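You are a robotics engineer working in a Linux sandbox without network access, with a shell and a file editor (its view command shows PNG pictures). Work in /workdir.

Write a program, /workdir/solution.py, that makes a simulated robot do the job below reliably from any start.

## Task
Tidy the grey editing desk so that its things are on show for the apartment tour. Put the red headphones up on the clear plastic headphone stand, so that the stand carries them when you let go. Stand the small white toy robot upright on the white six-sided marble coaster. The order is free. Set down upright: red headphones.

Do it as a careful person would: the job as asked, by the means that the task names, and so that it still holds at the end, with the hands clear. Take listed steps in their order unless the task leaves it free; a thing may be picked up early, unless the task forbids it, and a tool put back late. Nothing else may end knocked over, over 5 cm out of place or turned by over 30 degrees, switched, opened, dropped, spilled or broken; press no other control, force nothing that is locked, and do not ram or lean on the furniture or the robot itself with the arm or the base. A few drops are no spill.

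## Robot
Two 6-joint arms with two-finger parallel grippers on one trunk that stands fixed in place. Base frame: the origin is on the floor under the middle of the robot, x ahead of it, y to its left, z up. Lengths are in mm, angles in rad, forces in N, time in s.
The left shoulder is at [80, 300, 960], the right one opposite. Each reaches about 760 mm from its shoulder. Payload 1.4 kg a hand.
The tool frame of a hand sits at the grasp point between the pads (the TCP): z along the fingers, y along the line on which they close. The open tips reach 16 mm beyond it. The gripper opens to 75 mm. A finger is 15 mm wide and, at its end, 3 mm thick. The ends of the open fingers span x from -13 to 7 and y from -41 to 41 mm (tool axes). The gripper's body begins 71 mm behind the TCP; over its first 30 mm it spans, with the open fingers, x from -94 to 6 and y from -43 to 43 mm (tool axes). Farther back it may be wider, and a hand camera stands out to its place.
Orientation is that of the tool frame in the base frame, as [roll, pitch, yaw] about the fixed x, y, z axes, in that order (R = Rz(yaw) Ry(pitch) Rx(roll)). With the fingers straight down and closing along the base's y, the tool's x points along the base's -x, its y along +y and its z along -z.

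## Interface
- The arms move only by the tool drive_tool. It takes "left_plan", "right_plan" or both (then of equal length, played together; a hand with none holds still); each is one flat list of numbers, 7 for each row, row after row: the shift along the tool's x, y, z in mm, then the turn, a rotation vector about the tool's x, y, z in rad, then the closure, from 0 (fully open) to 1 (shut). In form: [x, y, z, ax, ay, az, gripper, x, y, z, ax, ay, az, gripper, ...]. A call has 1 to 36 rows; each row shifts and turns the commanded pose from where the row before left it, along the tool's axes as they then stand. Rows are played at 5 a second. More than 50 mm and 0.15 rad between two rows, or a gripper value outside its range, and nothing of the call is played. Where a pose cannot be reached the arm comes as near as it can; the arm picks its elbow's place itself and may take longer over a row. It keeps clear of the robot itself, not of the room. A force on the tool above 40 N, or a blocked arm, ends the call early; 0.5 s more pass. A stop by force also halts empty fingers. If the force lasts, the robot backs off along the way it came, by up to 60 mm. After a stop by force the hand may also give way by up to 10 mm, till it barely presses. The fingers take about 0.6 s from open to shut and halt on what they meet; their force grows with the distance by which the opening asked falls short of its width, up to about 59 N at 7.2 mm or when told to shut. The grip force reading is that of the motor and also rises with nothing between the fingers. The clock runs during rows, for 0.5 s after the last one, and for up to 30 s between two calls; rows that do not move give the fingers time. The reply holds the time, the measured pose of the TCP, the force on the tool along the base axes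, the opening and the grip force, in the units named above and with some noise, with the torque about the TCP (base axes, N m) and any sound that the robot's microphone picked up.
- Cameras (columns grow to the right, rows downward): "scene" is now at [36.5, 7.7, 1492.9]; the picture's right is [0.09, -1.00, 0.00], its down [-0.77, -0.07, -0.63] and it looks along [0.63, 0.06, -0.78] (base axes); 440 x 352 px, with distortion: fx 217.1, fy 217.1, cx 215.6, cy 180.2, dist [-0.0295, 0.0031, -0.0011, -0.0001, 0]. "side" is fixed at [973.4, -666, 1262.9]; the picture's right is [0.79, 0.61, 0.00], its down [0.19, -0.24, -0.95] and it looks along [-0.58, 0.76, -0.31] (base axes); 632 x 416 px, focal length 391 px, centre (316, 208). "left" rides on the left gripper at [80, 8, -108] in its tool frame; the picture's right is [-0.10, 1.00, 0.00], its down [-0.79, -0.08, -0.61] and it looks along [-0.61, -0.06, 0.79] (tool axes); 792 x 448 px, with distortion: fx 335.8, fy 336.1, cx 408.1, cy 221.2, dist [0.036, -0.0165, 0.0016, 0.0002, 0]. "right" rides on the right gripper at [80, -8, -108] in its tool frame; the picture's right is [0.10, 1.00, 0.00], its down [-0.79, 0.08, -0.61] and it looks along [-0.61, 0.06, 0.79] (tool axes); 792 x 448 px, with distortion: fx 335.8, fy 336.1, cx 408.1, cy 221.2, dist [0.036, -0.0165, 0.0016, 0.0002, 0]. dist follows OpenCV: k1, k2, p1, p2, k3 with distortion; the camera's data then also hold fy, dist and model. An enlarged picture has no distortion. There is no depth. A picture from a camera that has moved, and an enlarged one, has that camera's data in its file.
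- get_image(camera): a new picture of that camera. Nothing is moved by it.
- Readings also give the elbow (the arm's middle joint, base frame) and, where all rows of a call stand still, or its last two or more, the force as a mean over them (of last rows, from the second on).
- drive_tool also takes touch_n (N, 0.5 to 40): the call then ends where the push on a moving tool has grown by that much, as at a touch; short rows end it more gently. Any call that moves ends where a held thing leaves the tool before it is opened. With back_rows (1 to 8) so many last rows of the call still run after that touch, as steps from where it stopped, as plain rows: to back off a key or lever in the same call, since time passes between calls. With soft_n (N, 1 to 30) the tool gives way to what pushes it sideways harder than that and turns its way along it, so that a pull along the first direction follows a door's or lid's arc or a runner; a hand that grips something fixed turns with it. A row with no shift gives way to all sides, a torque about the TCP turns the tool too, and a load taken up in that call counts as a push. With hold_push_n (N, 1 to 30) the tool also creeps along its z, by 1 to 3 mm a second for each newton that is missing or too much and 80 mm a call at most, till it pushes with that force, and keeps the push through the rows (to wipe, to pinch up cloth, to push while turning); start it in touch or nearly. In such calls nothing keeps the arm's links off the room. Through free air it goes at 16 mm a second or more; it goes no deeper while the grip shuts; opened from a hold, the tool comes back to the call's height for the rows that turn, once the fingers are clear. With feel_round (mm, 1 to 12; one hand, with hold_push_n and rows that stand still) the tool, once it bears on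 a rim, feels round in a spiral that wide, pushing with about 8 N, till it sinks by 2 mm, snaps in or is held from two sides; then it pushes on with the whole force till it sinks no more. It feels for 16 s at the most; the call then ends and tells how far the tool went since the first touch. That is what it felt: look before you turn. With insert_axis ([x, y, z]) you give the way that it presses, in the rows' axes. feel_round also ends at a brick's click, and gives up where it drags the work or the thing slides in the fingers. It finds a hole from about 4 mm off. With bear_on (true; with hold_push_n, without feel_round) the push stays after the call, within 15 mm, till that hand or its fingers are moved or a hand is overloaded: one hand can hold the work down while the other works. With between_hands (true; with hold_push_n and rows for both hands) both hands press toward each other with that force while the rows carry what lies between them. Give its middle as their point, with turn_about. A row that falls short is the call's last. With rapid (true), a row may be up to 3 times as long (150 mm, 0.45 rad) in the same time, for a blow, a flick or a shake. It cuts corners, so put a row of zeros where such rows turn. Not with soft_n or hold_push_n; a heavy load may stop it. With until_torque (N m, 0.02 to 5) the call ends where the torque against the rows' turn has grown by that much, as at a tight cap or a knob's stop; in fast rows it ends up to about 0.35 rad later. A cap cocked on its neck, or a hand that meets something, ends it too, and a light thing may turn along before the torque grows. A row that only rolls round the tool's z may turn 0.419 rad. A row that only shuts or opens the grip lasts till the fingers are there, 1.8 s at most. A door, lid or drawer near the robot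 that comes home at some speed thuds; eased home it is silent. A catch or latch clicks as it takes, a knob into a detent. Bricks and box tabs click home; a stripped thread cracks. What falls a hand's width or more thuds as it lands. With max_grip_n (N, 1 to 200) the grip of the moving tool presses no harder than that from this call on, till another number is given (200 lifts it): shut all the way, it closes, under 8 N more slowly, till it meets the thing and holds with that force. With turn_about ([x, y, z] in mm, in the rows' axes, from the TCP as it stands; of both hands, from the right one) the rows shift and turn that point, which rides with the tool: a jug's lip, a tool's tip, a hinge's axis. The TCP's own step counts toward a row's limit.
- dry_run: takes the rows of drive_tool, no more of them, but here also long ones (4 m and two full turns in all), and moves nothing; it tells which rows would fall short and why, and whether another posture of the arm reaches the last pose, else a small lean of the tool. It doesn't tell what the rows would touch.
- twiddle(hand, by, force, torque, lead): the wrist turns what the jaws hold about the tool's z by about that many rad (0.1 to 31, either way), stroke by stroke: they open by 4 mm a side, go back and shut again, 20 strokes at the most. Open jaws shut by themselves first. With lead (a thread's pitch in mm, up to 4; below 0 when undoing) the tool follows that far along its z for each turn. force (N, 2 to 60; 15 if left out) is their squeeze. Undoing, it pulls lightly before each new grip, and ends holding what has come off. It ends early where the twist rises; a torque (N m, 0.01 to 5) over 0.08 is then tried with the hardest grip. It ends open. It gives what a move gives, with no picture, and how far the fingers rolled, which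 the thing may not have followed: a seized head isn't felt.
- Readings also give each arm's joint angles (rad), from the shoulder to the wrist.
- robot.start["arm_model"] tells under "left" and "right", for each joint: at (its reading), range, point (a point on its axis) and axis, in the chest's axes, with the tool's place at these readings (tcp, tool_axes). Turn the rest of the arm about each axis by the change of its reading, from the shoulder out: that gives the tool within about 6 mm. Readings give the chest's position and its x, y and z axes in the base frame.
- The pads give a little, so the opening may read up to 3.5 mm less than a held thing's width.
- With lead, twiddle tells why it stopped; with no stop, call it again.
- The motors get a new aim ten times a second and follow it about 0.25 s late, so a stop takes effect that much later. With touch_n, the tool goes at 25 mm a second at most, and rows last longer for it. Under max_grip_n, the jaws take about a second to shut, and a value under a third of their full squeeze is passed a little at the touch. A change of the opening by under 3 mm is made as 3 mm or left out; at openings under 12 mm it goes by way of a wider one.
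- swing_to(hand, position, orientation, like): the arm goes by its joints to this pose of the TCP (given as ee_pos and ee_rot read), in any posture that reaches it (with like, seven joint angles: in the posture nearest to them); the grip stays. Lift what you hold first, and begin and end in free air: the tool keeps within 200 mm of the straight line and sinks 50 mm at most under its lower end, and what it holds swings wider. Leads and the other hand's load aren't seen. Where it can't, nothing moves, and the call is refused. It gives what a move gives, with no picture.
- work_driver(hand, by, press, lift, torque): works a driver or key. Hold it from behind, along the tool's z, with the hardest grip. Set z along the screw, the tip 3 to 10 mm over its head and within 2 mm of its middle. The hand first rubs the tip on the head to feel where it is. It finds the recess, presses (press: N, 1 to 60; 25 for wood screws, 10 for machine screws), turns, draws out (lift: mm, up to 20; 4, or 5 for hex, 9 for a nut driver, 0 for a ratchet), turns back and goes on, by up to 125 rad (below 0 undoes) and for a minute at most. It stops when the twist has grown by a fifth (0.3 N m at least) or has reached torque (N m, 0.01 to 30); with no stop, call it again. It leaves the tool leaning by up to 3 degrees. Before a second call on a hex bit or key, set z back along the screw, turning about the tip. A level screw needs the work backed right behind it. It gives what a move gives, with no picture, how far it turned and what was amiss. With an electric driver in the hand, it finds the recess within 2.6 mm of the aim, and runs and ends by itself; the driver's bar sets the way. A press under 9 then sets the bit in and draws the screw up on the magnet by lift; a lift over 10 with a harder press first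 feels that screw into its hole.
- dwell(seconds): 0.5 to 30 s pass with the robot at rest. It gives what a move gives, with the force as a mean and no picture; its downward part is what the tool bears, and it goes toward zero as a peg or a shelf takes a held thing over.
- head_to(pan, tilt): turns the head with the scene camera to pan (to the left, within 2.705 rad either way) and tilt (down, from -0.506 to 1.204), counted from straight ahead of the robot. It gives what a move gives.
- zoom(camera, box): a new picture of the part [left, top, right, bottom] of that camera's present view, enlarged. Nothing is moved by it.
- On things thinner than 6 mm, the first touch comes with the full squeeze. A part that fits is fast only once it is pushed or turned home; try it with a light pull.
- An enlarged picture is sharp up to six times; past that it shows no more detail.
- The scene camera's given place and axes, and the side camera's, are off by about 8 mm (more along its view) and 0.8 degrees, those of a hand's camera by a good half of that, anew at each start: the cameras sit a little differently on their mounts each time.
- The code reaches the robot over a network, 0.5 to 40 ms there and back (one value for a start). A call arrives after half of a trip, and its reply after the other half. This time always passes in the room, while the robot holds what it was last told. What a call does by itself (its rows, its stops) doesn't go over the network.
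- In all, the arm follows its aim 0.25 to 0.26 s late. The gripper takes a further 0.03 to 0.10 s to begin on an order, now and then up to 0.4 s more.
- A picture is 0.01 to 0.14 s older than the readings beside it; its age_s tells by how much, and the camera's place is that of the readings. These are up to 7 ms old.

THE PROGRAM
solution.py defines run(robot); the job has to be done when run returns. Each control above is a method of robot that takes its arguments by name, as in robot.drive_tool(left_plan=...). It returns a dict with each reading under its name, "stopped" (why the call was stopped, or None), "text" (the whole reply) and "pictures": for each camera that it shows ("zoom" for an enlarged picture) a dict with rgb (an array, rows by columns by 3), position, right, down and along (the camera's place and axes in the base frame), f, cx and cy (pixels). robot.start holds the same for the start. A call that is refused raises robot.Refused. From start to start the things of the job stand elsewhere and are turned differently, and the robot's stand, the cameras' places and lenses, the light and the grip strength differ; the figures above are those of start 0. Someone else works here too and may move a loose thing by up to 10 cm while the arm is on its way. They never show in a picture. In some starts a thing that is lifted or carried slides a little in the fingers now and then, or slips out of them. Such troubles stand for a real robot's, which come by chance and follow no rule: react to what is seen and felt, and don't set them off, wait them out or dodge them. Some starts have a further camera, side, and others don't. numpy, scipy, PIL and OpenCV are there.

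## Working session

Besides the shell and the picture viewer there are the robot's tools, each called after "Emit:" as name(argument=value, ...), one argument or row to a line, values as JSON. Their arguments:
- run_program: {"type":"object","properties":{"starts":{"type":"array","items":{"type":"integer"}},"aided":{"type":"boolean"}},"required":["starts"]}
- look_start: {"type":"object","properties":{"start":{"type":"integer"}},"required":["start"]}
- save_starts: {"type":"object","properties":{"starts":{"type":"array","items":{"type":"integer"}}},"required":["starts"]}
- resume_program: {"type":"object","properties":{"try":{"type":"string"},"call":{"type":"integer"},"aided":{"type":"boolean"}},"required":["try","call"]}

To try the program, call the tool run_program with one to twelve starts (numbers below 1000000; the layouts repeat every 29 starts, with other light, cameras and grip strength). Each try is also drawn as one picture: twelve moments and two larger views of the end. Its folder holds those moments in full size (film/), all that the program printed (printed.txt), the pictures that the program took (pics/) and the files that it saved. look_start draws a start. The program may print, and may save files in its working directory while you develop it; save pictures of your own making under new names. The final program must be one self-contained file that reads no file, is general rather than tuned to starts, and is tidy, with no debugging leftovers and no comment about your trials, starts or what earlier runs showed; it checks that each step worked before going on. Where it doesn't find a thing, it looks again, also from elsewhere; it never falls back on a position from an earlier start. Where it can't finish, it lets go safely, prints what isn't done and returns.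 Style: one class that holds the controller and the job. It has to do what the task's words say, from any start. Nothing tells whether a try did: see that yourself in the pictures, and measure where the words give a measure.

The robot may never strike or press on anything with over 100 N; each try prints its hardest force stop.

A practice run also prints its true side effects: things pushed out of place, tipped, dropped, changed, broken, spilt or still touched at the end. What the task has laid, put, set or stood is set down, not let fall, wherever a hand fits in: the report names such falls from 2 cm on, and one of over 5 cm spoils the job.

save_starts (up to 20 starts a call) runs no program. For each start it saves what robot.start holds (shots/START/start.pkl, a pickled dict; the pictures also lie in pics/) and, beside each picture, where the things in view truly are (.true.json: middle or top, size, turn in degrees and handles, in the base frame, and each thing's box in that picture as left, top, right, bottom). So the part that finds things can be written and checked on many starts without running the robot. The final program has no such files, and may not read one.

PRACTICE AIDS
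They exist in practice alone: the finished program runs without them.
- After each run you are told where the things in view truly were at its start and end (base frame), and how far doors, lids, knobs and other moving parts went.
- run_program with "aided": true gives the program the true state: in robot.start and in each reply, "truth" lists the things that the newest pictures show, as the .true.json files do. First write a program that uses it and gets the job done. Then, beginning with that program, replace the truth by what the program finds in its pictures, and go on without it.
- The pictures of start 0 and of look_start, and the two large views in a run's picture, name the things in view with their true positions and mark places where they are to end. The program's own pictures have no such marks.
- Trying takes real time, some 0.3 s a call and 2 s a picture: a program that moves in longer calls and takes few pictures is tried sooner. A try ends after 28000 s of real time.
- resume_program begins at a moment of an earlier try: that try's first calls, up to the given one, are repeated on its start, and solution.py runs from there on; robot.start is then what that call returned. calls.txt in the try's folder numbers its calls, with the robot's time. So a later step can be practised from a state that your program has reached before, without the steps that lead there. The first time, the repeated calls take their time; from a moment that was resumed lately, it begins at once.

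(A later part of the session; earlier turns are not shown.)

```bash
cd /workdir && wc -l src/*.py && cat build.sh && cat src/head.txt && cat src/a_geometry.py
```

```text
  128 src/a_geometry.py
   90 src/b_shapes.py
  210 src/c_vision.py
  190 src/d_arm.py
    8 src/droptest.py
  756 src/e_controller.py
   23 src/inject.py
   57 src/z_dev.py
 1462 total
#!/bin/bash
# build.sh [dev]
cd /workdir
python - "$1" <<'P'
import sys,glob
t=[open(f).read().strip('\n') for f in sorted(glob.glob('src/[a-e]_*.py'))]
s=open('src/head.txt').read()+t[0]+'\n\n\n'+'\n\n\n'.join(t[1:])+'\n'
if sys.argv[1]: s+='\n\n'+open('src/z_dev.py').read()
if sys.argv[1] not in('','dev'): s+='\n\n'+open('src/%s.py'%sys.argv[1]).read()
open('solution.py','w').write(s)
P
python -m py_compile solution.py && wc -l solution.py
"""Hangs the red headphones on the clear stand and stands the toy robot on the marble coaster.

Things are found by fitting the edges of simple shapes to the camera pictures. Grasps and routes are
planned with the arms' kinematics, and each step is checked by sight or feel before the next begins.
Lengths are in mm."""
import contextlib
import functools
import itertools
import math
import re

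import cv2
import numpy as np
from scipy.spatial import ConvexHull
from scipy.spatial.transform import Rotation

X, Y, Z = np.eye(3)


# ---------------------------------------------------------------- poses

def turn(axis, degrees):
    return Rotation.from_rotvec(np.radians(degrees) * np.asarray(axis, float)).as_matrix()


def pose(place=(0, 0, 0), axes=np.eye(3)):
    T = np.eye(4)
    T[:3, :3], T[:3, 3] = axes, place
    return T


def inverse(T):
    return pose(-T[:3, :3].T @ T[:3, 3], T[:3, :3].T)


def apply(T, points):
    return np.asarray(points, float) @ T[:3, :3].T + T[:3, 3]


def shifted(T, by):
    return pose(T[:3, 3] + by, T[:3, :3])


def difference(A, B):
    """The shift (mm) and rotation vector (rad) that take pose B to pose A, in base axes."""
    return np.r_[A[:3, 3] - B[:3, 3], Rotation.from_matrix(A[:3, :3] @ B[:3, :3].T).as_rotvec()]


def moved(T, step):
    return pose(T[:3, 3] + step[:3], Rotation.from_rotvec(step[3:]).as_matrix() @ T[:3, :3])


def turned(T, axis, degrees, about):
    R = turn(axis, degrees)
    return pose(about - R @ about, R) @ T


def apart(A, B):
    """How far apart two poses are in mm, with a turn counted at arm's length."""
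    step = difference(A, B)
    return max(np.linalg.norm(step[:3]), 260 * np.linalg.norm(step[3:]))


def between(A, B, share, pivot=np.eye(4)):
    """The pose that share of the way from A to B, on which a pivot riding on them goes straight."""
    return moved(A @ pivot, share * difference(B @ pivot, A @ pivot)) @ inverse(pivot)


def path_through(poses, pivot=np.eye(4), spacing=18):
    path = [poses[0]]
    for A, B in zip(poses, poses[1:]):
        count = int(apart(A, B) / spacing) + 1
        path += [between(A, B, k / count, pivot) for k in range(1, count + 1)]
    return path


def milestones(path):
    return np.cumsum([0] + [apart(A, B) + 1e-6 for A, B in zip(path, path[1:])])


def paced(path, speed):
    """Poses along a path that ease in and out and are at most so many mm apart."""
    along = milestones(path)
    t = np.linspace(0, 1, int(1.35 * along[-1] / speed) + 2)[1:]
    marks = np.interp((t - 0.35 * np.sin(math.tau * t) / math.tau) * along[-1], along, range(len(path)))
    return [between(path[k], path[k + 1], mark - k)
            for mark, k in zip(marks, np.minimum(marks.astype(int), len(path) - 2))]


def cheapest_first(entries):
    return sorted(entries, key=lambda entry: entry[0])


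def heading(v):
    return np.degrees(np.arctan2(v[1], v[0]))


def tilt(T):
    return np.degrees(np.arccos(np.clip(T[2, 2], -1, 1)))


def pointing(azimuth, pitch):
    """Tool axes with the fingers pitched down by so many degrees and closing level."""
    return turn(Z, azimuth) @ turn(Y, 90 + pitch)


# ---------------------------------------------------------------- shapes
# A shape is a list of convex parts: (corners, face planes, look, group).

def part(points, look, group=None):
    points = np.asarray(points, float)
    planes = np.unique(ConvexHull(points).equations.round(3), axis=0)
    return points, planes, look, group or object()


def block(centre, size, rounding=0.0):
    """The corners of a box, with rounded edges if asked for."""
    signs = np.array([(i, j, k) for i in (-1, 1) for j in (-1, 1) for k in (-1, 1)])
    corner = np.asarray(size) / 2 - rounding
    if rounding:
        ways = np.array([(i, j, k) for i in (0, 1) for j in (0, 1) for k in (0, 1)][1:])
        corner = corner + rounding * ways / np.linalg.norm(ways, axis=1)[:, None]
    return centre + (signs[:, None] * np.atleast_2d(corner)).reshape(-1, 3)


def ring(centre, a, b, count=16):
    """Points round an ellipse with the half axes a and b."""
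    t = np.arange(count)[:, None] * 2 * np.pi / count
    return centre + np.cos(t) * a + np.sin(t) * b


def drum(start, end, a, b, count=16):
    return np.r_[ring(start, a, b, count), ring(end, a, b, count)]
```

```bash
cd /workdir && cat src/b_shapes.py && cat src/d_arm.py
```

```text
def span(xs, ys, zs):
    return np.array([(x, y, z) for x in xs for y in ys for z in zs], float)


def mirrored(parts):
    return [part(points * (side, 1, 1), *rest) for side in (1, -1) for points, *rest in parts]


def headphones_shape():
    """Upright about their middle: x from cup to cup, z up to the top of the band."""
    band = np.array([(0, 100.6, 14.9), (29.9, 99.7, 15), (45.2, 95.6, 15), (63.4, 81.4, 14.9),
                     (79.2, 62.9, 14.9), (88.2, 41.1, 14.7), (91.7, 15.3, 15), (92.7, -3.7, 12.6),
                     (89.8, -31.9, 6.3)])
    spine = band[:, :1] * X + band[:, 1:2] * Z
    outward = np.cross(np.r_[[X], np.gradient(spine, axis=0)[1:]], Y)
    outward *= band[:, 2:] / np.linalg.norm(outward, axis=1)[:, None]
    sections = [ring(c, a, 6.3 * Y, 12) for c, a in zip(spine, outward)]
    parts = [(np.r_[a, b], "band", "band") for a, b in zip(sections, sections[1:])]
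    cup = pose((43.4, 0, -57), turn(Y, 17.9))
    for look, rings in (
            ("shell", [(0, 42.6, 51.9), (12, 42, 51.4), (19.7, 34.5, 43.6), (22.8, 30.4, 34.7)]),
            ("cushion", [(0, 42.6, 51.9), (-7.1, 43.9, 53.5), (-16.1, 40.3, 49.6)]),
            ("recess", [(-16.1, 24, 29.3), (-16.4, 24, 29.3)])):
        points = np.concatenate([ring(x * X, a * Y, b * Z, 20) for x, a, b in rings])
        parts.append((apply(cup, points), look))
    parts += [(block((87.1, y, -12.6), (7.3, 1, 31.1)), "bright") for y in (10.9, -10.9)]
    return mirrored(parts)


def toy_shape():
    """Upright about its middle, facing along -y."""
    return [part(block((0, 0, 27.4), (54.8, 41.9, 42.8), 12), "white"),
            part(block((0, 0, -9.6), (34.6, 26.6, 35.7), 5.9), "white"),
            part(block((0, -13.6, -9.4), (19.4, 0.3, 15.1)), "slate")] + mirrored([
                (block((11, -1.4, -38), (15.9, 31.3, 19.8), 2.6), "white"),
                (drum((11, -22.6, 29), (11, -22.9, 29), 6.3 * X, 6.3 * Z), "slate"),
                (drum((20, 0, 27.3), (30.2, 0, 27.3), 6.6 * Y, 6.6 * Z), "slate"),
                (drum((14, 1.2, 6.7), (27.1, -4.3, -19.3), (0, 3.9, -0.8), (3.6, 0.4, 1.7), 12), "slate")])


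def fingers_shape(gap):
    stations = [(16, -5.2, 6.2, 3.1), (-3.7, -21, 6, 6.1), (-19.1, -30.1, 6.5, 10.7),
                (-54.8, -53.6, 7.6, 24.3)]
    sections = [span((x0, x1), (gap / 2, gap / 2 + thick), (z,)) for z, x0, x1, thick in stations]
    return [part(np.r_[a, b] * (1, side, 1), "plain", side)
            for side in (1, -1) for a, b in zip(sections, sections[1:])]


def upright_slab(a, b, low, high, back):
    return [(*(np.add(end, k * np.array(back))), z) for end in (a, b) for k in (0, 1) for z in (low, high)]


SHAPES = {
    "headphones": headphones_shape(),
    "toy": toy_shape(),
    "stand": [part(block((0, 0, -118), (124, 80, 4.1)), "clear"),
              part(block((0, 0, 115.6), (59, 43.4, 5.8)), "clear"),
              part(block((0, 0, 0), (17.3, 9.3, 230)), "clear")],
    "coaster": [part(drum(5 * Z, 5.5 * Z, 58 * X, 58 * Y, 6), "bright")],
}
# How each thing can rest: its axes, its middle's height, and the turns (degrees) worth trying.
RESTS = {
    "headphones": [(turn(X, 101), 35, range(0, 360, 6))],
    "toy": [(np.eye(3), 48, range(0, 360, 15))]
    + [(turn(X, a), 19, range(0, 360, 10)) for a in (-86, 86)]
    + [(turn(X, 90) @ turn(Z, a), 28, range(0, 360, 12)) for a in (60, 90, 120, -60, -90, -120)],
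    "stand": [(np.eye(3), 120, range(0, 180, 10))],
    "coaster": [(np.eye(3), 5.5, range(0, 60, 10))],
}
LEANS = {"headphones": [(turn(X, a), height, range(0, 360, 10))
                        for a, height in ((85, 44), (65, 70), (45, 90), (20, 108))]}
# The furniture in its own frame: x along the desk, y toward its back, z up from the floor.
DESK, RISER, FOOT = 760, 860, 869
DESK_FRONT, DESK_END, RISER_FRONT, RISER_END = 183, 745, 480, 652
FOOT_MIDDLE, FOOT_RADIUS = (388, 664), 94
PILLAR = 755, -285
FURNITURE = [
    part(span((-720, 754), (DESK_FRONT, 760), (735, DESK)), "plain"),
    part(span((-640, RISER_END), (RISER_FRONT, 753), (850, RISER)), "plain", "riser"),
    part(span((315, RISER_END), (RISER_FRONT, 753), (DESK, 850)), "plain", "riser"),
    part(upright_slab((124, 737), (628.5, 538), 928, 1249.5, (2.4, 6.3)), "black"),
    part(drum((*FOOT_MIDDLE, RISER), (*FOOT_MIDDLE, FOOT - 1), FOOT_RADIUS * X, FOOT_RADIUS * Y, 24), "black"),
    part(span((810, 1121), (222, 591), (758, 778)), "plain"),
]
FARTHER_FURNITURE = [
    part(upright_slab((-400, 545), (105, 735), 922, 1250, (-7, 20)), "black"),
    part(drum((*FOOT_MIDDLE, RISER), (*FOOT_MIDDLE, 1020), 30 * X, 30 * Y, 8), "black"),
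    part(span((530, 630), (595, 670), (RISER, 876)), "black"),
    part(drum((*PILLAR, 0), (*PILLAR, 2000), 296 * X, 296 * Y, 32), "white"),
]
# ---------------------------------------------------------------- the arms
SIDES = {"left": 1, "right": -1}
JOINTS = [0, 1, 3, 4, 5, 6]
OPEN = 75.0
STRAIGHT = 0.17    # the least bend of the elbow (rad)


def as_arm(model, chest, side):
    axes = np.array(model["axis"], float)[JOINTS] @ chest[:3, :3].T
    axes /= np.linalg.norm(axes, axis=1)[:, None]
    points = apply(chest, model["point"])[JOINTS]
    tool = chest @ pose(model["tcp"], Rotation.from_matrix(np.array(model["tool_axes"]).T).as_matrix())
    wrist = points[4] + axes[4] * (axes[4] @ (points[5] - points[4]))
    arm = {"at": np.array(model["at"])[JOINTS], "range": np.array(model["range"])[JOINTS].T,
           "points": points, "axes": axes, "tool": tool, "side": side,
           "wrist": apply(inverse(tool), wrist),
           "shoulder": (np.hypot(*(points[1] - points[0])[:2]), points[1, 2] - points[0, 2]),
           "links": np.linalg.norm(np.diff([*points[1:4], wrist], axis=0), axis=1)}
    arm["bends"] = bends(arm, tool)
    arm["senses"] = np.sign(bends(arm, forward(arm, arm["at"] + 0.1)[0]) - arm["bends"])
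    return arm


def forward(arm, q):
    """The tool's pose at these joint angles, and each joint's point and axis."""
    R, t, points, axes = np.eye(3), np.zeros(3), [], []
    for point, axis, angle in zip(arm["points"], arm["axes"], q - arm["at"]):
        points.append(R @ point + t)
        axes.append(R @ axis)
        R = R @ cv2.Rodrigues(axis * angle)[0]
        t = points[-1] - R @ point
    return pose(t, R) @ arm["tool"], np.array(points), np.array(axes)


def bends(arm, T):
    """The arm's swing, its three pitches, and the hand's sway and roll for a tool pose."""
    x, y, z = T[:3, :3] @ arm["wrist"] + T[:3, 3] - arm["points"][0]
    swing = math.atan2(y, x)
    c, s = math.cos(swing), math.sin(swing)
    across = c * T[1, :3] - s * T[0, :3]
    pitch = math.atan2(-T[2, 2], c * T[0, 2] + s * T[1, 2])
    upper, fore, short = arm["links"]
    out = math.hypot(x, y) - arm["shoulder"][0] - short * math.cos(pitch)
    up = z - arm["shoulder"][1] + short * math.sin(pitch)
    fold = (out ** 2 + up ** 2 - upper ** 2 - fore ** 2) / (2 * upper * fore)
    fold = min(max(fold, -1), math.cos(STRAIGHT))
    elbow = math.acos(fold)
    shoulder = -math.atan2(up, out) - math.atan2(fore * math.sin(elbow), upper + fore * fold)
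    return np.array([swing, shoulder, elbow, math.remainder(pitch - shoulder - elbow, math.tau),
                     math.atan2(across[2], math.hypot(*across[:2])), math.atan2(across[0], across[1])])


def solve(arm, T, spare):
    """The joint angles for a tool pose, with so much to spare (rad) at each limit, or None."""
    bent = bends(arm, T)
    if bent[2] < STRAIGHT + 0.01 + 1.4 * spare or abs(bent[4]) > 1.3 - spare:
        return None
    q = arm["at"] + arm["senses"] * (bent - arm["bends"])
    return q if (q > arm["range"][0] + spare).all() and (q < arm["range"][1] - spare).all() else None


def within_reach(arm, T):
    """This tool pose, or else one near it that the joints allow."""
    if solve(arm, T, 0.02) is not None:
        return T
    q = arm["at"] + arm["senses"] * (bends(arm, T) - arm["bends"])
    return forward(arm, q.clip(arm["range"][0] + 0.02, arm["range"][1] - 0.02))[0]


def strain(arm, T, q):
    """A cost that grows as the arm stretches out and as its joints near their limits."""
    _, _, elbow, _, sway, _ = bends(arm, T)
    spare = np.minimum(q - arm["range"][0], arm["range"][1] - q)
    return (np.maximum(0, 1 - spare / 0.45) ** 2).sum() * 3 + 12 * max(0, 0.75 - elbow) ** 2 + sway ** 2


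def hand_balls(T, gap, side):
    """Balls (x, y, z, radius) that cover a hand at T; the six at the fingers' ends come first."""
    finger = [(0, 2, 8, 2), (-7, 4, -10, 11), (-14, 8, -28, 19), (-6, 11, -52, 16),
              (-40, 11, -52, 18), (-75, 11, -54, 17)]
    balls = [(x, s * (y + gap / 2), z, r) for x, y, z, r in finger for s in (1, -1)]
    balls += [(x, y, -78, 22) for x in (-13, -44, -75) for y in (-24, 24)]
    balls += [(-43, 0, -110, 33), (-43, 0, -150, 34)]
    balls += [(x, 8 * side, -108, r) for x, r in ((5, 8), (25, 8), (45, 8), (80, 18))]
    balls = np.array(balls, float)
    return np.c_[apply(T, balls[:, :3]), balls[:, 3]]


def forearm(arm, q, T):
    """The wrist, the way to its motor, the bend before it and the elbow, for a hand that is seen at T."""
    tool, points, axes = forward(arm, q)
    points = points + (T - tool)[:3, 3]
    return points[4], arm["side"] * axes[4], points[3], points[2]


def arm_balls(arm, q, T, gap):
    """Balls that cover the hand at T, and then the forearm."""
    wrist, motor, bend, elbow = forearm(arm, q, T)
    links = [(wrist, 38), (wrist + 25 * motor, 38), ((wrist + bend) / 2, 42)]
    links += [(bend + k / 6 * (elbow - bend), 45) for k in range(7)]
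    return np.r_[hand_balls(T, gap, arm["side"]), [(*p, r) for p, r in links]]


def arm_shape(arm, q, T, gap):
    """Convex parts, in the base frame, that cover the hand at T and the forearm in a picture."""
    wrist, motor, bend, elbow = forearm(arm, q, T)
    parts = [p[0] for p in fingers_shape(gap)]
    parts += [block((-42, s * (gap / 2 + 12), -54), (98, 24, 24)) for s in (1, -1)]
    parts += [block((-44, 0, -72), (100, 86, 30)), drum((-43, 0, -80), (-43, 0, -175), 31 * X, 31 * Y),
              block((30, 8 * arm["side"], -108), (90, 10, 10)),
              block((80, 8 * arm["side"], -108), (30, 24, 30), 8)]
    parts = [apply(T, p) for p in parts]
    for a, b, size in ((wrist, wrist + 22 * motor, 72), (wrist, bend, 76), (bend, elbow, 86)):
        parts.append(np.r_[block(a, [size] * 3, size / 2.5), block(b, [size] * 3, size / 2.5)])
    return [(p,) for p in parts]


def as_obstacles(placed):
    """The face planes of all parts of these (shape, pose) pairs, and where each part's begin."""
    planes = [p[1] @ inverse(T) for shape, T in placed for p in shape]
    return np.concatenate(planes).astype(np.float32), np.cumsum([0] + [len(p) for p in planes[:-1]])


def clearance(balls, obstacles):
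    planes, starts = obstacles
    heights = balls[:, :3].astype(np.float32) @ planes[:, :3].T + planes[:, 3]
    return float((np.maximum.reduceat(heights, starts, axis=1).min(1) - balls[:, 3]).min())


def surface_balls(name, T):
    """Points spread over a thing at this pose, as balls without a radius."""
    return np.c_[apply(T, SURFACES[name]), np.zeros(len(SURFACES[name]))]


def surface(shape):
    """Points about a finger's width apart on the faces of a shape."""
    points = []
    for corners, planes, *_ in shape:
        middles = np.r_[corners, ((corners[:, None] + corners) / 2).reshape(-1, 3)]
        points.append(middles[(middles @ planes[:, :3].T + planes[:, 3]).max(1) > -0.5])
    points = np.concatenate(points)
    return points[np.unique(np.floor(points / 12), axis=0, return_index=True)[1]]


def hidden_share(eye, points, balls):
    """The share of these points that the balls hide from an eye."""
    rays, centres = points - eye, balls[:, :3] - eye
    along = rays @ centres.T / np.linalg.norm(rays, axis=1)[:, None]
    return ((centres ** 2).sum(1) - along ** 2 < balls[:, 3] ** 2).any(1).mean()


SURFACES = {name: surface(SHAPES[name]) for name in ("headphones", "toy")}


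def headphones_grasps():
    """Ways to take the band by its edges: (cost, tool pose on the thing, opening it leaves)."""
    itself = as_obstacles([(SHAPES["headphones"], pose())])
    for side, (place, angle, cost), pitch, roll in itertools.product(
            (-1, 1), (((85, 0, 48), 72, 0), ((69, 0, 75), 48, 2)), (0, 15, -15, 30, -30, 45, -45), (0, 180)):
        axes = turn(Y, side * (angle - 90)) @ pointing(-90, pitch) @ turn(Z, roll)
        grasp = pose(np.multiply(place, (side, 1, 1)), axes)
        if clearance(hand_balls(grasp, OPEN, 0)[6:], itself) > 10:
            yield cost + abs(pitch) / 10 + roll / 90, grasp, 30


def toy_grasps():
    """Ways to take the toy squarely by its head."""
    for azimuth, width, extra in ((90, 53, 0), (270, 53, 0.5), (0, 41, 1.5), (180, 41, 1.5)):
        for pitch, roll in itertools.product((25, 20, 15, 30, 40, 50, 65, 0), (0, 180)):
            axes = pointing(azimuth, pitch) @ turn(Z, roll)
            yield extra + abs(pitch - 25) / 12 + roll / 90, pose(27 * Z - 4 * axes[:, 2], axes), width


def rough_toy_grasps():
    """Ways to take a fallen toy, by its head or legs and askew, that only do to bring it into the open."""
    itself, points = as_obstacles([(SHAPES["toy"], pose())]), SURFACES["toy"]
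    for azimuth, skew, pitch, roll, (height, cost) in itertools.product(
            (0, 30, 90, 150, 180, 210, 270, 330), (0, 15, -15, 30, -30, 45, -45), range(-60, 76, 15), (0, 180),
            ((27, 5), (-35, 7))):
        axes = turn(Z, azimuth) @ turn(X, skew) @ pointing(0, pitch) @ turn(Z, roll)
        grasp = pose(height * Z - 4 * axes[:, 2], axes)
        balls = hand_balls(grasp, OPEN, 0)
        x, y, z = apply(inverse(grasp), points).T
        taken = y[(abs(x) < 10) & (abs(z) < 16)]
        if abs(taken).max() < 33 and clearance(balls[:6], itself) > 0 and clearance(balls[6:], itself) > 3:
            yield cost + (skew / 20) ** 2 + (azimuth % 90 > 0), grasp, np.ptp(taken)


GRASPS = {"headphones": list(headphones_grasps()), "toy": list(toy_grasps())}
ROUGH_GRASPS = {"headphones": [], "toy": list(rough_toy_grasps())}
```

```bash
cd /workdir && sed -n 1,400p src/e_controller.py
```

```text
# ---------------------------------------------------------------- the job
BASES = {"headphones": "stand", "toy": "coaster"}
SQUEEZE = {"headphones": 200, "toy": 30}
RELEASE_GAP = {"headphones": 56, "toy": OPEN}
FACES = {"headphones": [pose()], "toy": [pose(), pose(axes=turn(Z, 180))]}    # turns that look much alike
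HEAD_TURNS = [(-0.1, 0.85), (0.15, 0.8), (-0.3, 0.95)]
PARKS = {"left": pose((330, 330, 980), pointing(5, 60)), "right": pose((335, -295, 970), pointing(0, 60))}
LOOKOUTS = {"right": pose((560, -290, 1130), pointing(15, 80)), "left": pose((450, 130, 1060), pointing(-20, 75))}
HUNG = 25       # the middle of the hung headphones above that of the stand
STOOD = 53.5    # the middle of the standing toy above that of the coaster
LIFTS = 28, 55, 85    # the heights at which the band may pass over the stand's plate
CROWN, SLOT = 95 * Z, -95 * Z    # on the headphones: under the band's top, and between the cups
FIRM, LOOSE = (20, 20, 2, 1.5, 1.5, 10), (15, 15, 10, 8, 8, 10)
FAINT, SEEN, PLAIN = 0.4, 0.55, 0.7    # shares of its edges by which a thing is likely, seen, beyond doubt


class DeskTidier:
    """Hangs the headphones on their stand and stands the toy on its coaster.

    All poses are in the frame of the head camera, levelled by the furniture. A step that does not
    work out raises RuntimeError; the job then gets its hands clear, looks again and starts anew."""

    def __init__(self, robot):
        self.robot, self.reading = robot, robot.start
        chest = pose(robot.start["chest position"], np.array(robot.start["chest axes"]).T)
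        self.arms = {hand: as_arm(robot.start["arm_model"][hand], chest, side) for hand, side in SIDES.items()}
        self.aim = {hand: self.read(hand) for hand in SIDES}
        self.closure = dict.fromkeys(SIDES, 0.0)
        self.lean = {hand: pose() for hand in SIDES}
        self.bias = np.zeros(3)
        self.mounts = {camera: (pose(), 0.0) for camera in ("scene", *SIDES)}
        self.scene = self.room = None
        self.things = {}
        self.hand = self.held = self.grip = None
        self.meant, self.mishaps = pose(), []

    # ------------------------------------------------------------ readings

    def call(self, control, **arguments):
        try:
            reply = getattr(self.robot, control)(**arguments)
        except self.robot.Refused as refusal:
            raise RuntimeError(f"{control} was refused: {refusal}") from refusal
        if "left_ee_pos" in reply:
            self.reading = reply
        return reply

    def read(self, hand):
        axes = Rotation.from_euler("xyz", self.reading[hand + "_ee_rot"]).as_matrix()
        return pose(self.reading[hand + "_ee_pos"], axes)

    def as_seen(self, hand, T):
        """A pose as the motors read it, put right by what the cameras have shown."""
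        return shifted(T @ self.lean[hand], self.bias)

    def tool(self, hand):
        return self.as_seen(hand, self.read(hand))

    def as_read(self, hand, T):
        return shifted(T, -self.bias) @ inverse(self.lean[hand])

    def joints(self, hand):
        return np.array(self.reading[hand + "_joint angles"])[JOINTS]

    def gap(self, hand):
        return self.reading[hand + "_finger_gap"]

    def load(self):
        return self.tool(self.hand) @ self.grip

    def arm_parts(self, hand):
        return arm_shape(self.arms[hand], self.joints(hand), self.tool(hand), self.gap(hand))

    # ------------------------------------------------------------ moving

    def drive(self, hand, poses, relax=False, **options):
        """Plays a row for each pose. The command keeps the lead over the soft arm that it has now;
        with relax, that lead fades out."""
        aims, lead = [self.aim[hand]], difference(self.aim[hand], self.read(hand))
        for k, T in enumerate(poses):
            aim = moved(self.as_read(hand, T), lead * (max(0, 0.75 - k / 4) if relax else 1))
            aims += path_through([aims[-1], within_reach(self.arms[hand], aim)], spacing=38)[1:]
        steps = [difference(inverse(A) @ B, pose()) for A, B in zip(aims, aims[1:])]
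        for first in range(0, len(steps), 36):
            rows = [float(v) for step in steps[first:first + 36] for v in (*step, self.closure[hand])]
            reply = self.call("drive_tool", **{hand + "_plan": rows}, **options)
            short = re.search(r"out of reach.*?row (\d+)", reply["text"])
            played = int(short[1]) if short else len(rows) // 7
            self.aim[hand] = self.read(hand) if reply["stopped"] else aims[first + played]
            if self.held and (self.gap(self.hand) < 4 or "left the tool" in reply["text"]):
                name, self.held = self.held, None
                raise RuntimeError(f"the {name} slipped out of the fingers")
            if reply["stopped"] or played < len(rows) // 7:
                raise RuntimeError(f"the {hand} arm was stopped: {reply['stopped'] or 'out of reach'}")

    def pivot(self):
        return pose(self.grip[:3, 3]) if self.held else pose()

    def glide(self, hand, goal, speed=15, relax=False):
        self.drive(hand, paced(path_through([self.tool(hand), goal], self.pivot()), speed), relax)

    def settle(self, hand, goal, tolerance, speed=15):
        """Goes straight to a pose and makes up for sag and friction. Gives the distance left."""
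        for _ in range(4):
            self.glide(hand, goal, speed)
            left = np.linalg.norm(((self.tool(hand) - goal) @ self.pivot())[:3, 3])
            if left < tolerance:
                break
        return left

    def set_fingers(self, hand, closure, **options):
        self.closure[hand] = closure
        self.drive(hand, [self.tool(hand)] * 4, **options)

    def placed(self, *without):
        return [(SHAPES[name], T) for name, T in self.things.items() if name not in without]

    def obstacles(self, hand, without=None):
        other = [part(p, "plain") for p, in self.arm_parts(next(h for h in SIDES if h != hand))]
        return as_obstacles(self.placed(without) + [(FURNITURE + FARTHER_FURNITURE, self.room), (other, pose())])

    def room_at(self, hand, T, obstacles):
        """How far the arm and its load keep from the obstacles; minus infinity if out of reach."""
        q = solve(self.arms[hand], self.as_read(hand, T), 0.02)
        if q is None:
            return -np.inf
        balls = arm_balls(self.arms[hand], q, T, self.gap(hand))
        if self.held:
            balls = np.r_[balls, surface_balls(self.held, T @ self.grip)]
        return clearance(balls, obstacles)

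    def detours(self, hand, start, goal):
        """Lists of poses from start to goal, the short ones that keep a load low over the desk first."""
        arm, chance, found = self.arms[hand], np.random.default_rng(0), []
        first, last = self.joints(hand), solve(arm, self.as_read(hand, goal), 0)
        for k in range(400):
            size, vias = 10 + k / 3, []
            for share in ((0.5,), (0.3, 0.7))[k % 2]:
                T = between(start, goal, share, self.pivot())
                if k % 4 > 1 and last is not None:
                    T = self.as_seen(hand, forward(arm, first + share * (last - first))[0])
                vias.append(moved(T, chance.normal(0, 1, 6) * size / (1, 1, 1, 350, 350, 350)))
            _, depth, height = apply(inverse(self.room), [(T @ self.pivot())[:3, 3] for T in vias]).T
            risk = height.max() / 2 + 2 * max(0, DESK_FRONT + 90 - depth.min())
            found.append((milestones([start, *vias, goal])[-1] + bool(self.held) * risk, [start, *vias, goal]))
        return [poses for _, poses in cheapest_first(found)]

    def route(self, hand, goal):
        """A free path to a pose. It may begin and end near things, as long as it draws away."""
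        start, obstacles = self.tool(hand), self.obstacles(hand)
        first, last = (self.room_at(hand, T, obstacles) - 3 for T in (start, goal))

        def is_free(poses, margin):
            if any(self.room_at(hand, T, obstacles) < min(margin, first, last) for T in poses[1:-1]):
                return False
            path = path_through(poses, self.pivot())
            along = milestones(path)
            needed = np.minimum(max(first, -10) + 0.2 * along, last + 0.2 * (along[-1] - along))
            return all(self.room_at(hand, path[k], obstacles) > min(margin, needed[k])
                       for k in sorted(range(1, len(path)), key=lambda k: k % 4))

        if last > -3 and is_free([start, goal], 25):
            return path_through([start, goal], self.pivot())
        for margin, poses in itertools.product((25, 12), self.detours(hand, start, goal) if last > -3 else ()):
            if is_free(poses, margin):
                return path_through(poses, self.pivot())
        raise RuntimeError(f"the {hand} arm finds no free way")

    def travel(self, hand, goal):
        self.drive(hand, paced(self.route(hand, goal), 32), relax=True)
        if apart(self.tool(hand), goal) > 45:
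            self.aim[hand] = self.read(hand)
            raise RuntimeError(f"the {hand} arm did not arrive")

    # ------------------------------------------------------------ looking

    def scene_view(self, points=None):
        """A view from the head without the arms, enlarged round these points if any are given."""
        if points is None:
            picture = self.call("get_image", camera="scene")["pictures"]["scene"]
        else:
            pixels, size = project(self.scene, pose(), points), np.array(self.scene["open"].shape[::-1])
            half = np.clip(np.ptp(pixels, axis=0) / 2 + 8, size / 12, size / 2)
            middle = np.clip((pixels.min(0) + pixels.max(0)) / 2, half, size - half)
            box = [int(v) for v in (*(middle - half), *(middle + half))]
            picture = self.call("zoom", camera="scene", box=box)["pictures"]["zoom"]
        view = as_view(picture)
        view["camera"] = view["camera"] @ self.mounts["scene"][0]
        for hand in SIDES:
            view = covered(view, self.arm_parts(hand), pose(), view["f"] / 80)
        return view

    def close_view(self, *placed):
        return self.scene_view(np.concatenate([apply(T, p[0]) for name, T in placed for p in SHAPES[name]]))

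    def hand_view(self, hand):
        """A view from a hand. The open fingers in it show how the camera sits on its mount."""
        view = as_view(self.call("get_image", camera=hand)["pictures"][hand])
        given = inverse(self.read(hand)) @ view["camera"]
        if self.gap(hand) > OPEN - 5:
            upper = dict(view, camera=given, open=view["open"] * (np.arange(len(view["open"])) < 320)[:, None])
            guesses = [(pose(z * Z), lattice(X, Y, 12, 1.5)) for z in (-6, -2, 2, 6)]
            fingers, score = search(fingers_shape(self.gap(hand)), upper, guesses, (4, 4, 4, 0.5, 0.5, 0.5), 3)
            if score > max(0.5, self.mounts[hand][1]):
                self.mounts[hand] = inverse(given) @ inverse(fingers) @ given, score
        view["camera"] = self.tool(hand) @ given @ self.mounts[hand][0]
        return covered(view, self.arm_parts(hand), pose(), 5)

    def find_room(self):
        """Finds the desk and the monitor on it, and levels the head camera by them."""
        guesses = [(pose(axes=turn(Z, a)), lattice(X, Y, 180, 8)) for a in np.arange(-63, -26, 1.5)]
        for pan, nod in HEAD_TURNS:
            self.call("head_to", pan=pan, tilt=nod)
            view = self.scene_view()
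            found, score = search(FURNITURE, view, guesses, (30, 30, 12, 1, 1, 3), 1, 4, 500)
            if score > 0.5:
                self.room = pose((*found[:2, 3], 0), turn(Z, heading(found[:3, 0])))
                self.scene = dict(view, camera=self.room @ inverse(found) @ view["camera"])
                self.mounts["scene"] = inverse(view["camera"]) @ self.scene["camera"], score
                return
        raise RuntimeError("the desk can't be made out")

    def grounded(self, name, points):
        """These points, put down on what lies under them."""
        x, y, _ = apply(inverse(self.room), points).T
        level = np.where((y > RISER_FRONT) & (x < RISER_END), RISER, DESK)
        level[np.hypot(x - FOOT_MIDDLE[0], y - FOOT_MIDDLE[1]) < FOOT_RADIUS] = FOOT
        if name == "toy" and "coaster" in self.things:
            level[np.linalg.norm(points[:, :2] - self.things["coaster"][:2, 3], axis=1) < 52] = DESK + 11
        return np.c_[points[:, :2], level]

    def rested(self, name, T):
        """The resting pose that is close to this pose, or None."""
        for axes, height, _ in RESTS[name]:
            up, place = T[:3, :3] @ axes[2], self.grounded(name, T[None, :3, 3])[0] + height * Z
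            if up[2] > math.cos(math.radians(9)) and abs(place[2] - T[2, 3]) < 22:
                return pose(place, Rotation.from_rotvec(np.cross(up, Z)).as_matrix() @ T[:3, :3])
        return None

    def without_others(self, view, name, near=None):
        """The view with the other things left out; if a place is given, only those in front of it."""
        placed = {**self.things, **({self.held: self.load()} if self.held else {})}
        eye = view["camera"][:3, 3]
        for other in set(BASES) & set(placed) - {name}:
            if near is None or np.linalg.norm(placed[other][:3, 3] - eye) < np.linalg.norm(near - eye) + 60:
                view = covered(view, SHAPES[other], placed[other], view["f"] / 250)
        return view

    def seek(self, name, view, patches):
        """Looks for a thing over some patches of spots, first in the likeliest ways to lie."""
        def guesses(rests):
            return [(pose(height * Z, turn(Z, yaw) @ axes), spots)
                    for axes, height, yaws in rests for yaw in yaws for spots in patches]

        rests = RESTS[name]
        rounds = [(guesses(rests[:1]), FIRM), (guesses(rests[1:]), FIRM)]
        if name == "headphones" and "stand" in self.things:
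            hook = self.things["stand"][:3, 3] + HUNG * Z
            rounds.append(([(pose(hook, turn(Z, heading(hook) + yaw)), lattice(X, Y, 24, 4))
                            for yaw in range(0, 181, 6)], LOOSE))
        if name in LEANS:
            rounds.append((guesses(rests[:1] + LEANS[name]), LOOSE))
        best = None, 0.0
        for tried, spread in rounds:
            T, score = search(SHAPES[name], view, tried, spread, count=70)
            if score > best[1] + 0.04 * (spread is LOOSE):
                best = T, score
            if best[1] > PLAIN:
                break
        return best

    def confirm(self, name, near, view=None):
        """Looks closely for a thing near a pose, and notes where it is if it's there."""
        view = self.without_others(view or self.close_view((name, near)), name, near[:3, 3])
        rested = self.rested(name, near)
        T, score = fit(SHAPES[name], *((near, view, LOOSE) if rested is None else (rested, view, FIRM)))
        if score < PLAIN or name == "toy":
            other = self.seek(name, view, [self.grounded(name, near[:3, 3] + lattice(X, Y, 24, 3))])
            if other[1] > score + 0.02:
                T, score = other
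        if score > SEEN:
            self.things[name] = T
        return score > SEEN

    def outlooks(self):
        """Views of the desk: all of it, its parts, and then from the hands."""
        for xs in ((100, DESK_END), (-60, 300), (200, 550), (450, DESK_END)):
            yield self.scene_view(apply(self.room, span(xs, (DESK_FRONT, 640), (DESK, RISER + 60))))
        for hand in () if self.held else LOOKOUTS:
            with contextlib.suppress(RuntimeError):
                self.travel(hand, self.as_seen(hand, LOOKOUTS[hand]))
                view = self.hand_view(hand)
                self.clear_hands()
                yield view

    def locate(self, name):
        """Finds a thing where it was last seen, or else anywhere on the desk."""
        if name in self.things and self.confirm(name, self.things[name]):
            return
        self.things.pop(name, None)
        grid = np.mgrid[-60:DESK_END:5, DESK_FRONT:700:5, 0:1].reshape(3, -1).T
        spots = self.grounded(name, apply(self.room, grid))
        for view in self.outlooks():
            shown = spots[in_sight(view, project(view, pose(), spots + 30 * Z))]
            T, score = self.seek(name, self.without_others(view, name), np.array_split(shown, 3))
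            if score > FAINT and self.confirm(name, T):
                return
            if score > PLAIN:
                self.things[name] = T
                return
        raise RuntimeError(f"the {name} can't be found")

    def sight(self, hand, name, doubt, trust):
        """Sees a thing from a hand, up to doubt (mm) from its known place. What it is off by goes to
        put the hand's pose right if it is less than trust. Tells whether that was so."""
        view, known = self.hand_view(hand), self.things[name]
        heights = (-15, -7, 0, 7, 15) if doubt > 20 else (-5, 0, 5)
        guesses = [(shifted(turned(known @ face, Z, yaw, known[:3, 3]), z * Z), lattice(X, Y, doubt, 3))
                   for face in FACES[name] for yaw in (-14, -7, 0, 7, 14) for z in heights]
        T, score = search(SHAPES[name], view, guesses, (15, 15, 15, 4, 4, 6), 3, 10)
        if score < FAINT or abs(T[2, 3] - known[2, 3]) > 28:
            raise RuntimeError(f"the {name} is not where it was seen")
        in_hand, rested = inverse(self.tool(hand)) @ T, self.rested(name, T)
        stayed = np.linalg.norm((T - known)[:2, 3]) < trust
        if rested is not None:
            lean = self.lean[hand] @ pose(axes=(in_hand @ inverse(rested) @ self.tool(hand))[:3, :3].T)
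            is_steady = rested[2, :3] @ RESTS[name][0][0][2] > 0.99
            if is_steady and Rotation.from_matrix(lean[:3, :3]).magnitude() < 0.12:
                self.lean[hand] = lean
            off = (*known[:2, 3], rested[2, 3]) - (self.tool(hand) @ in_hand)[:3, 3]
            self.bias += off * (stayed, stayed, 1)
        self.things[name] = self.tool(hand) @ in_hand
        return stayed

    def check_grip(self, view):
        """Measures how the held thing sits in the fingers: it may have slid, swung or twisted in them."""
        tool, load = self.tool(self.hand), self.load()
        x, y, z, middle = tool[:3].T
        if self.held == "toy":
            view, factor, shifts = self.hand_view(self.hand), 4, lattice(x, z, 26, 2)
        else:
            factor, shifts = 2, lattice(*view["camera"][:3, :2].T, 32, 4)
        swung = [turned(load, y, angle, middle) for angle in range(-48, 49, 6)]
        twisted = (turned(T, axis, angle, middle)
                   for T in swung[2:-2:2] for axis in (x, z) for angle in (-36, -24, -12, 12, 24, 36))
        best = None, 0.0
        for poses in (swung, twisted):
            found = search(SHAPES[self.held], view, [(T, shifts) for T in poses], (6, 6, 6, 4, 4, 4), factor, 5)
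            best = found if found[1] > best[1] + 0.04 else best
            if best[1] > SEEN:
                break
        if best[1] < FAINT:
            raise RuntimeError(f"the {self.held} can't be made out in the hand")
        self.grip = inverse(tool) @ best[0]

    def watch(self):
        """Looks again at the held thing and at its base. Gives how far either has shifted."""
        base = BASES[self.held]
        grip, stood = self.grip, self.things[base]
        view = self.close_view((base, stood), *[(self.held, self.load())] * (self.held == "headphones"))
        self.check_grip(view)
        if not self.confirm(base, stood, view):
            view = self.without_others(view, base, stood[:3, 3])
            edges = project(view, stood, outline(SHAPES[base], stood, view, 100)[0])
            if in_sight(view, edges).mean() > 0.45:
                self.locate(base)
        return max(apart(grip, self.grip) / 2, np.linalg.norm((self.things[base] - stood)[:3, 3]))

    # ------------------------------------------------------------ planning

    def reaches(self, hand, T):
        return solve(self.arms[hand], self.as_read(hand, T), 0.07) is not None

    def effort(self, hand, poses, gaps, obstacles):
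        """The cost of having the hand at these poses; infinite if one is out of reach or too tight."""
        if not all(self.reaches(hand, T) for T in poses):
            return np.inf
        arm, cost = self.arms[hand], 0
        for T, gap in zip(poses, gaps):
            q = solve(arm, self.as_read(hand, T), 0)
            balls = arm_balls(arm, q, T, gap)
            free = min(clearance(balls[:6], obstacles) + 6, clearance(balls[6:], obstacles))
            if free < 6:
                return np.inf
            cost = max(cost, strain(arm, self.as_read(hand, T), q) + 5 * max(0, 1 - free / 25) ** 2)
        return cost + 3 * sum(any(apart(T, mishap) < 30 for T in poses) for mishap in self.mishaps)

    def approach(self, hand, G):
        """The poses that lead to a grasp. The far ones lean toward the arm if it can't reach them."""
        left = turn(Z, heading(G[:3, 3] - self.arms[hand]["points"][0]))[:, 1]
        poses = []
        for place, leans in (((30, 0, -130), (0, 10, 20, 30)), ((0, 0, -70), (0, 8, 16)), ((0, 0, -38), (0,))):
            tried = [turned(G @ pose(place), left, -lean, G[:3, 3]) for lean in leans]
            poses.append(next((T for T in tried if self.reaches(hand, T)), tried[0]))
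        return poses + [G]

    def takings(self, T, ways, obstacles):
        """Those ways (cost, hand, grasp, opening) by which a thing at T can be taken, best first."""
        found = []
        for cost, hand, grasp, opening in ways:
```

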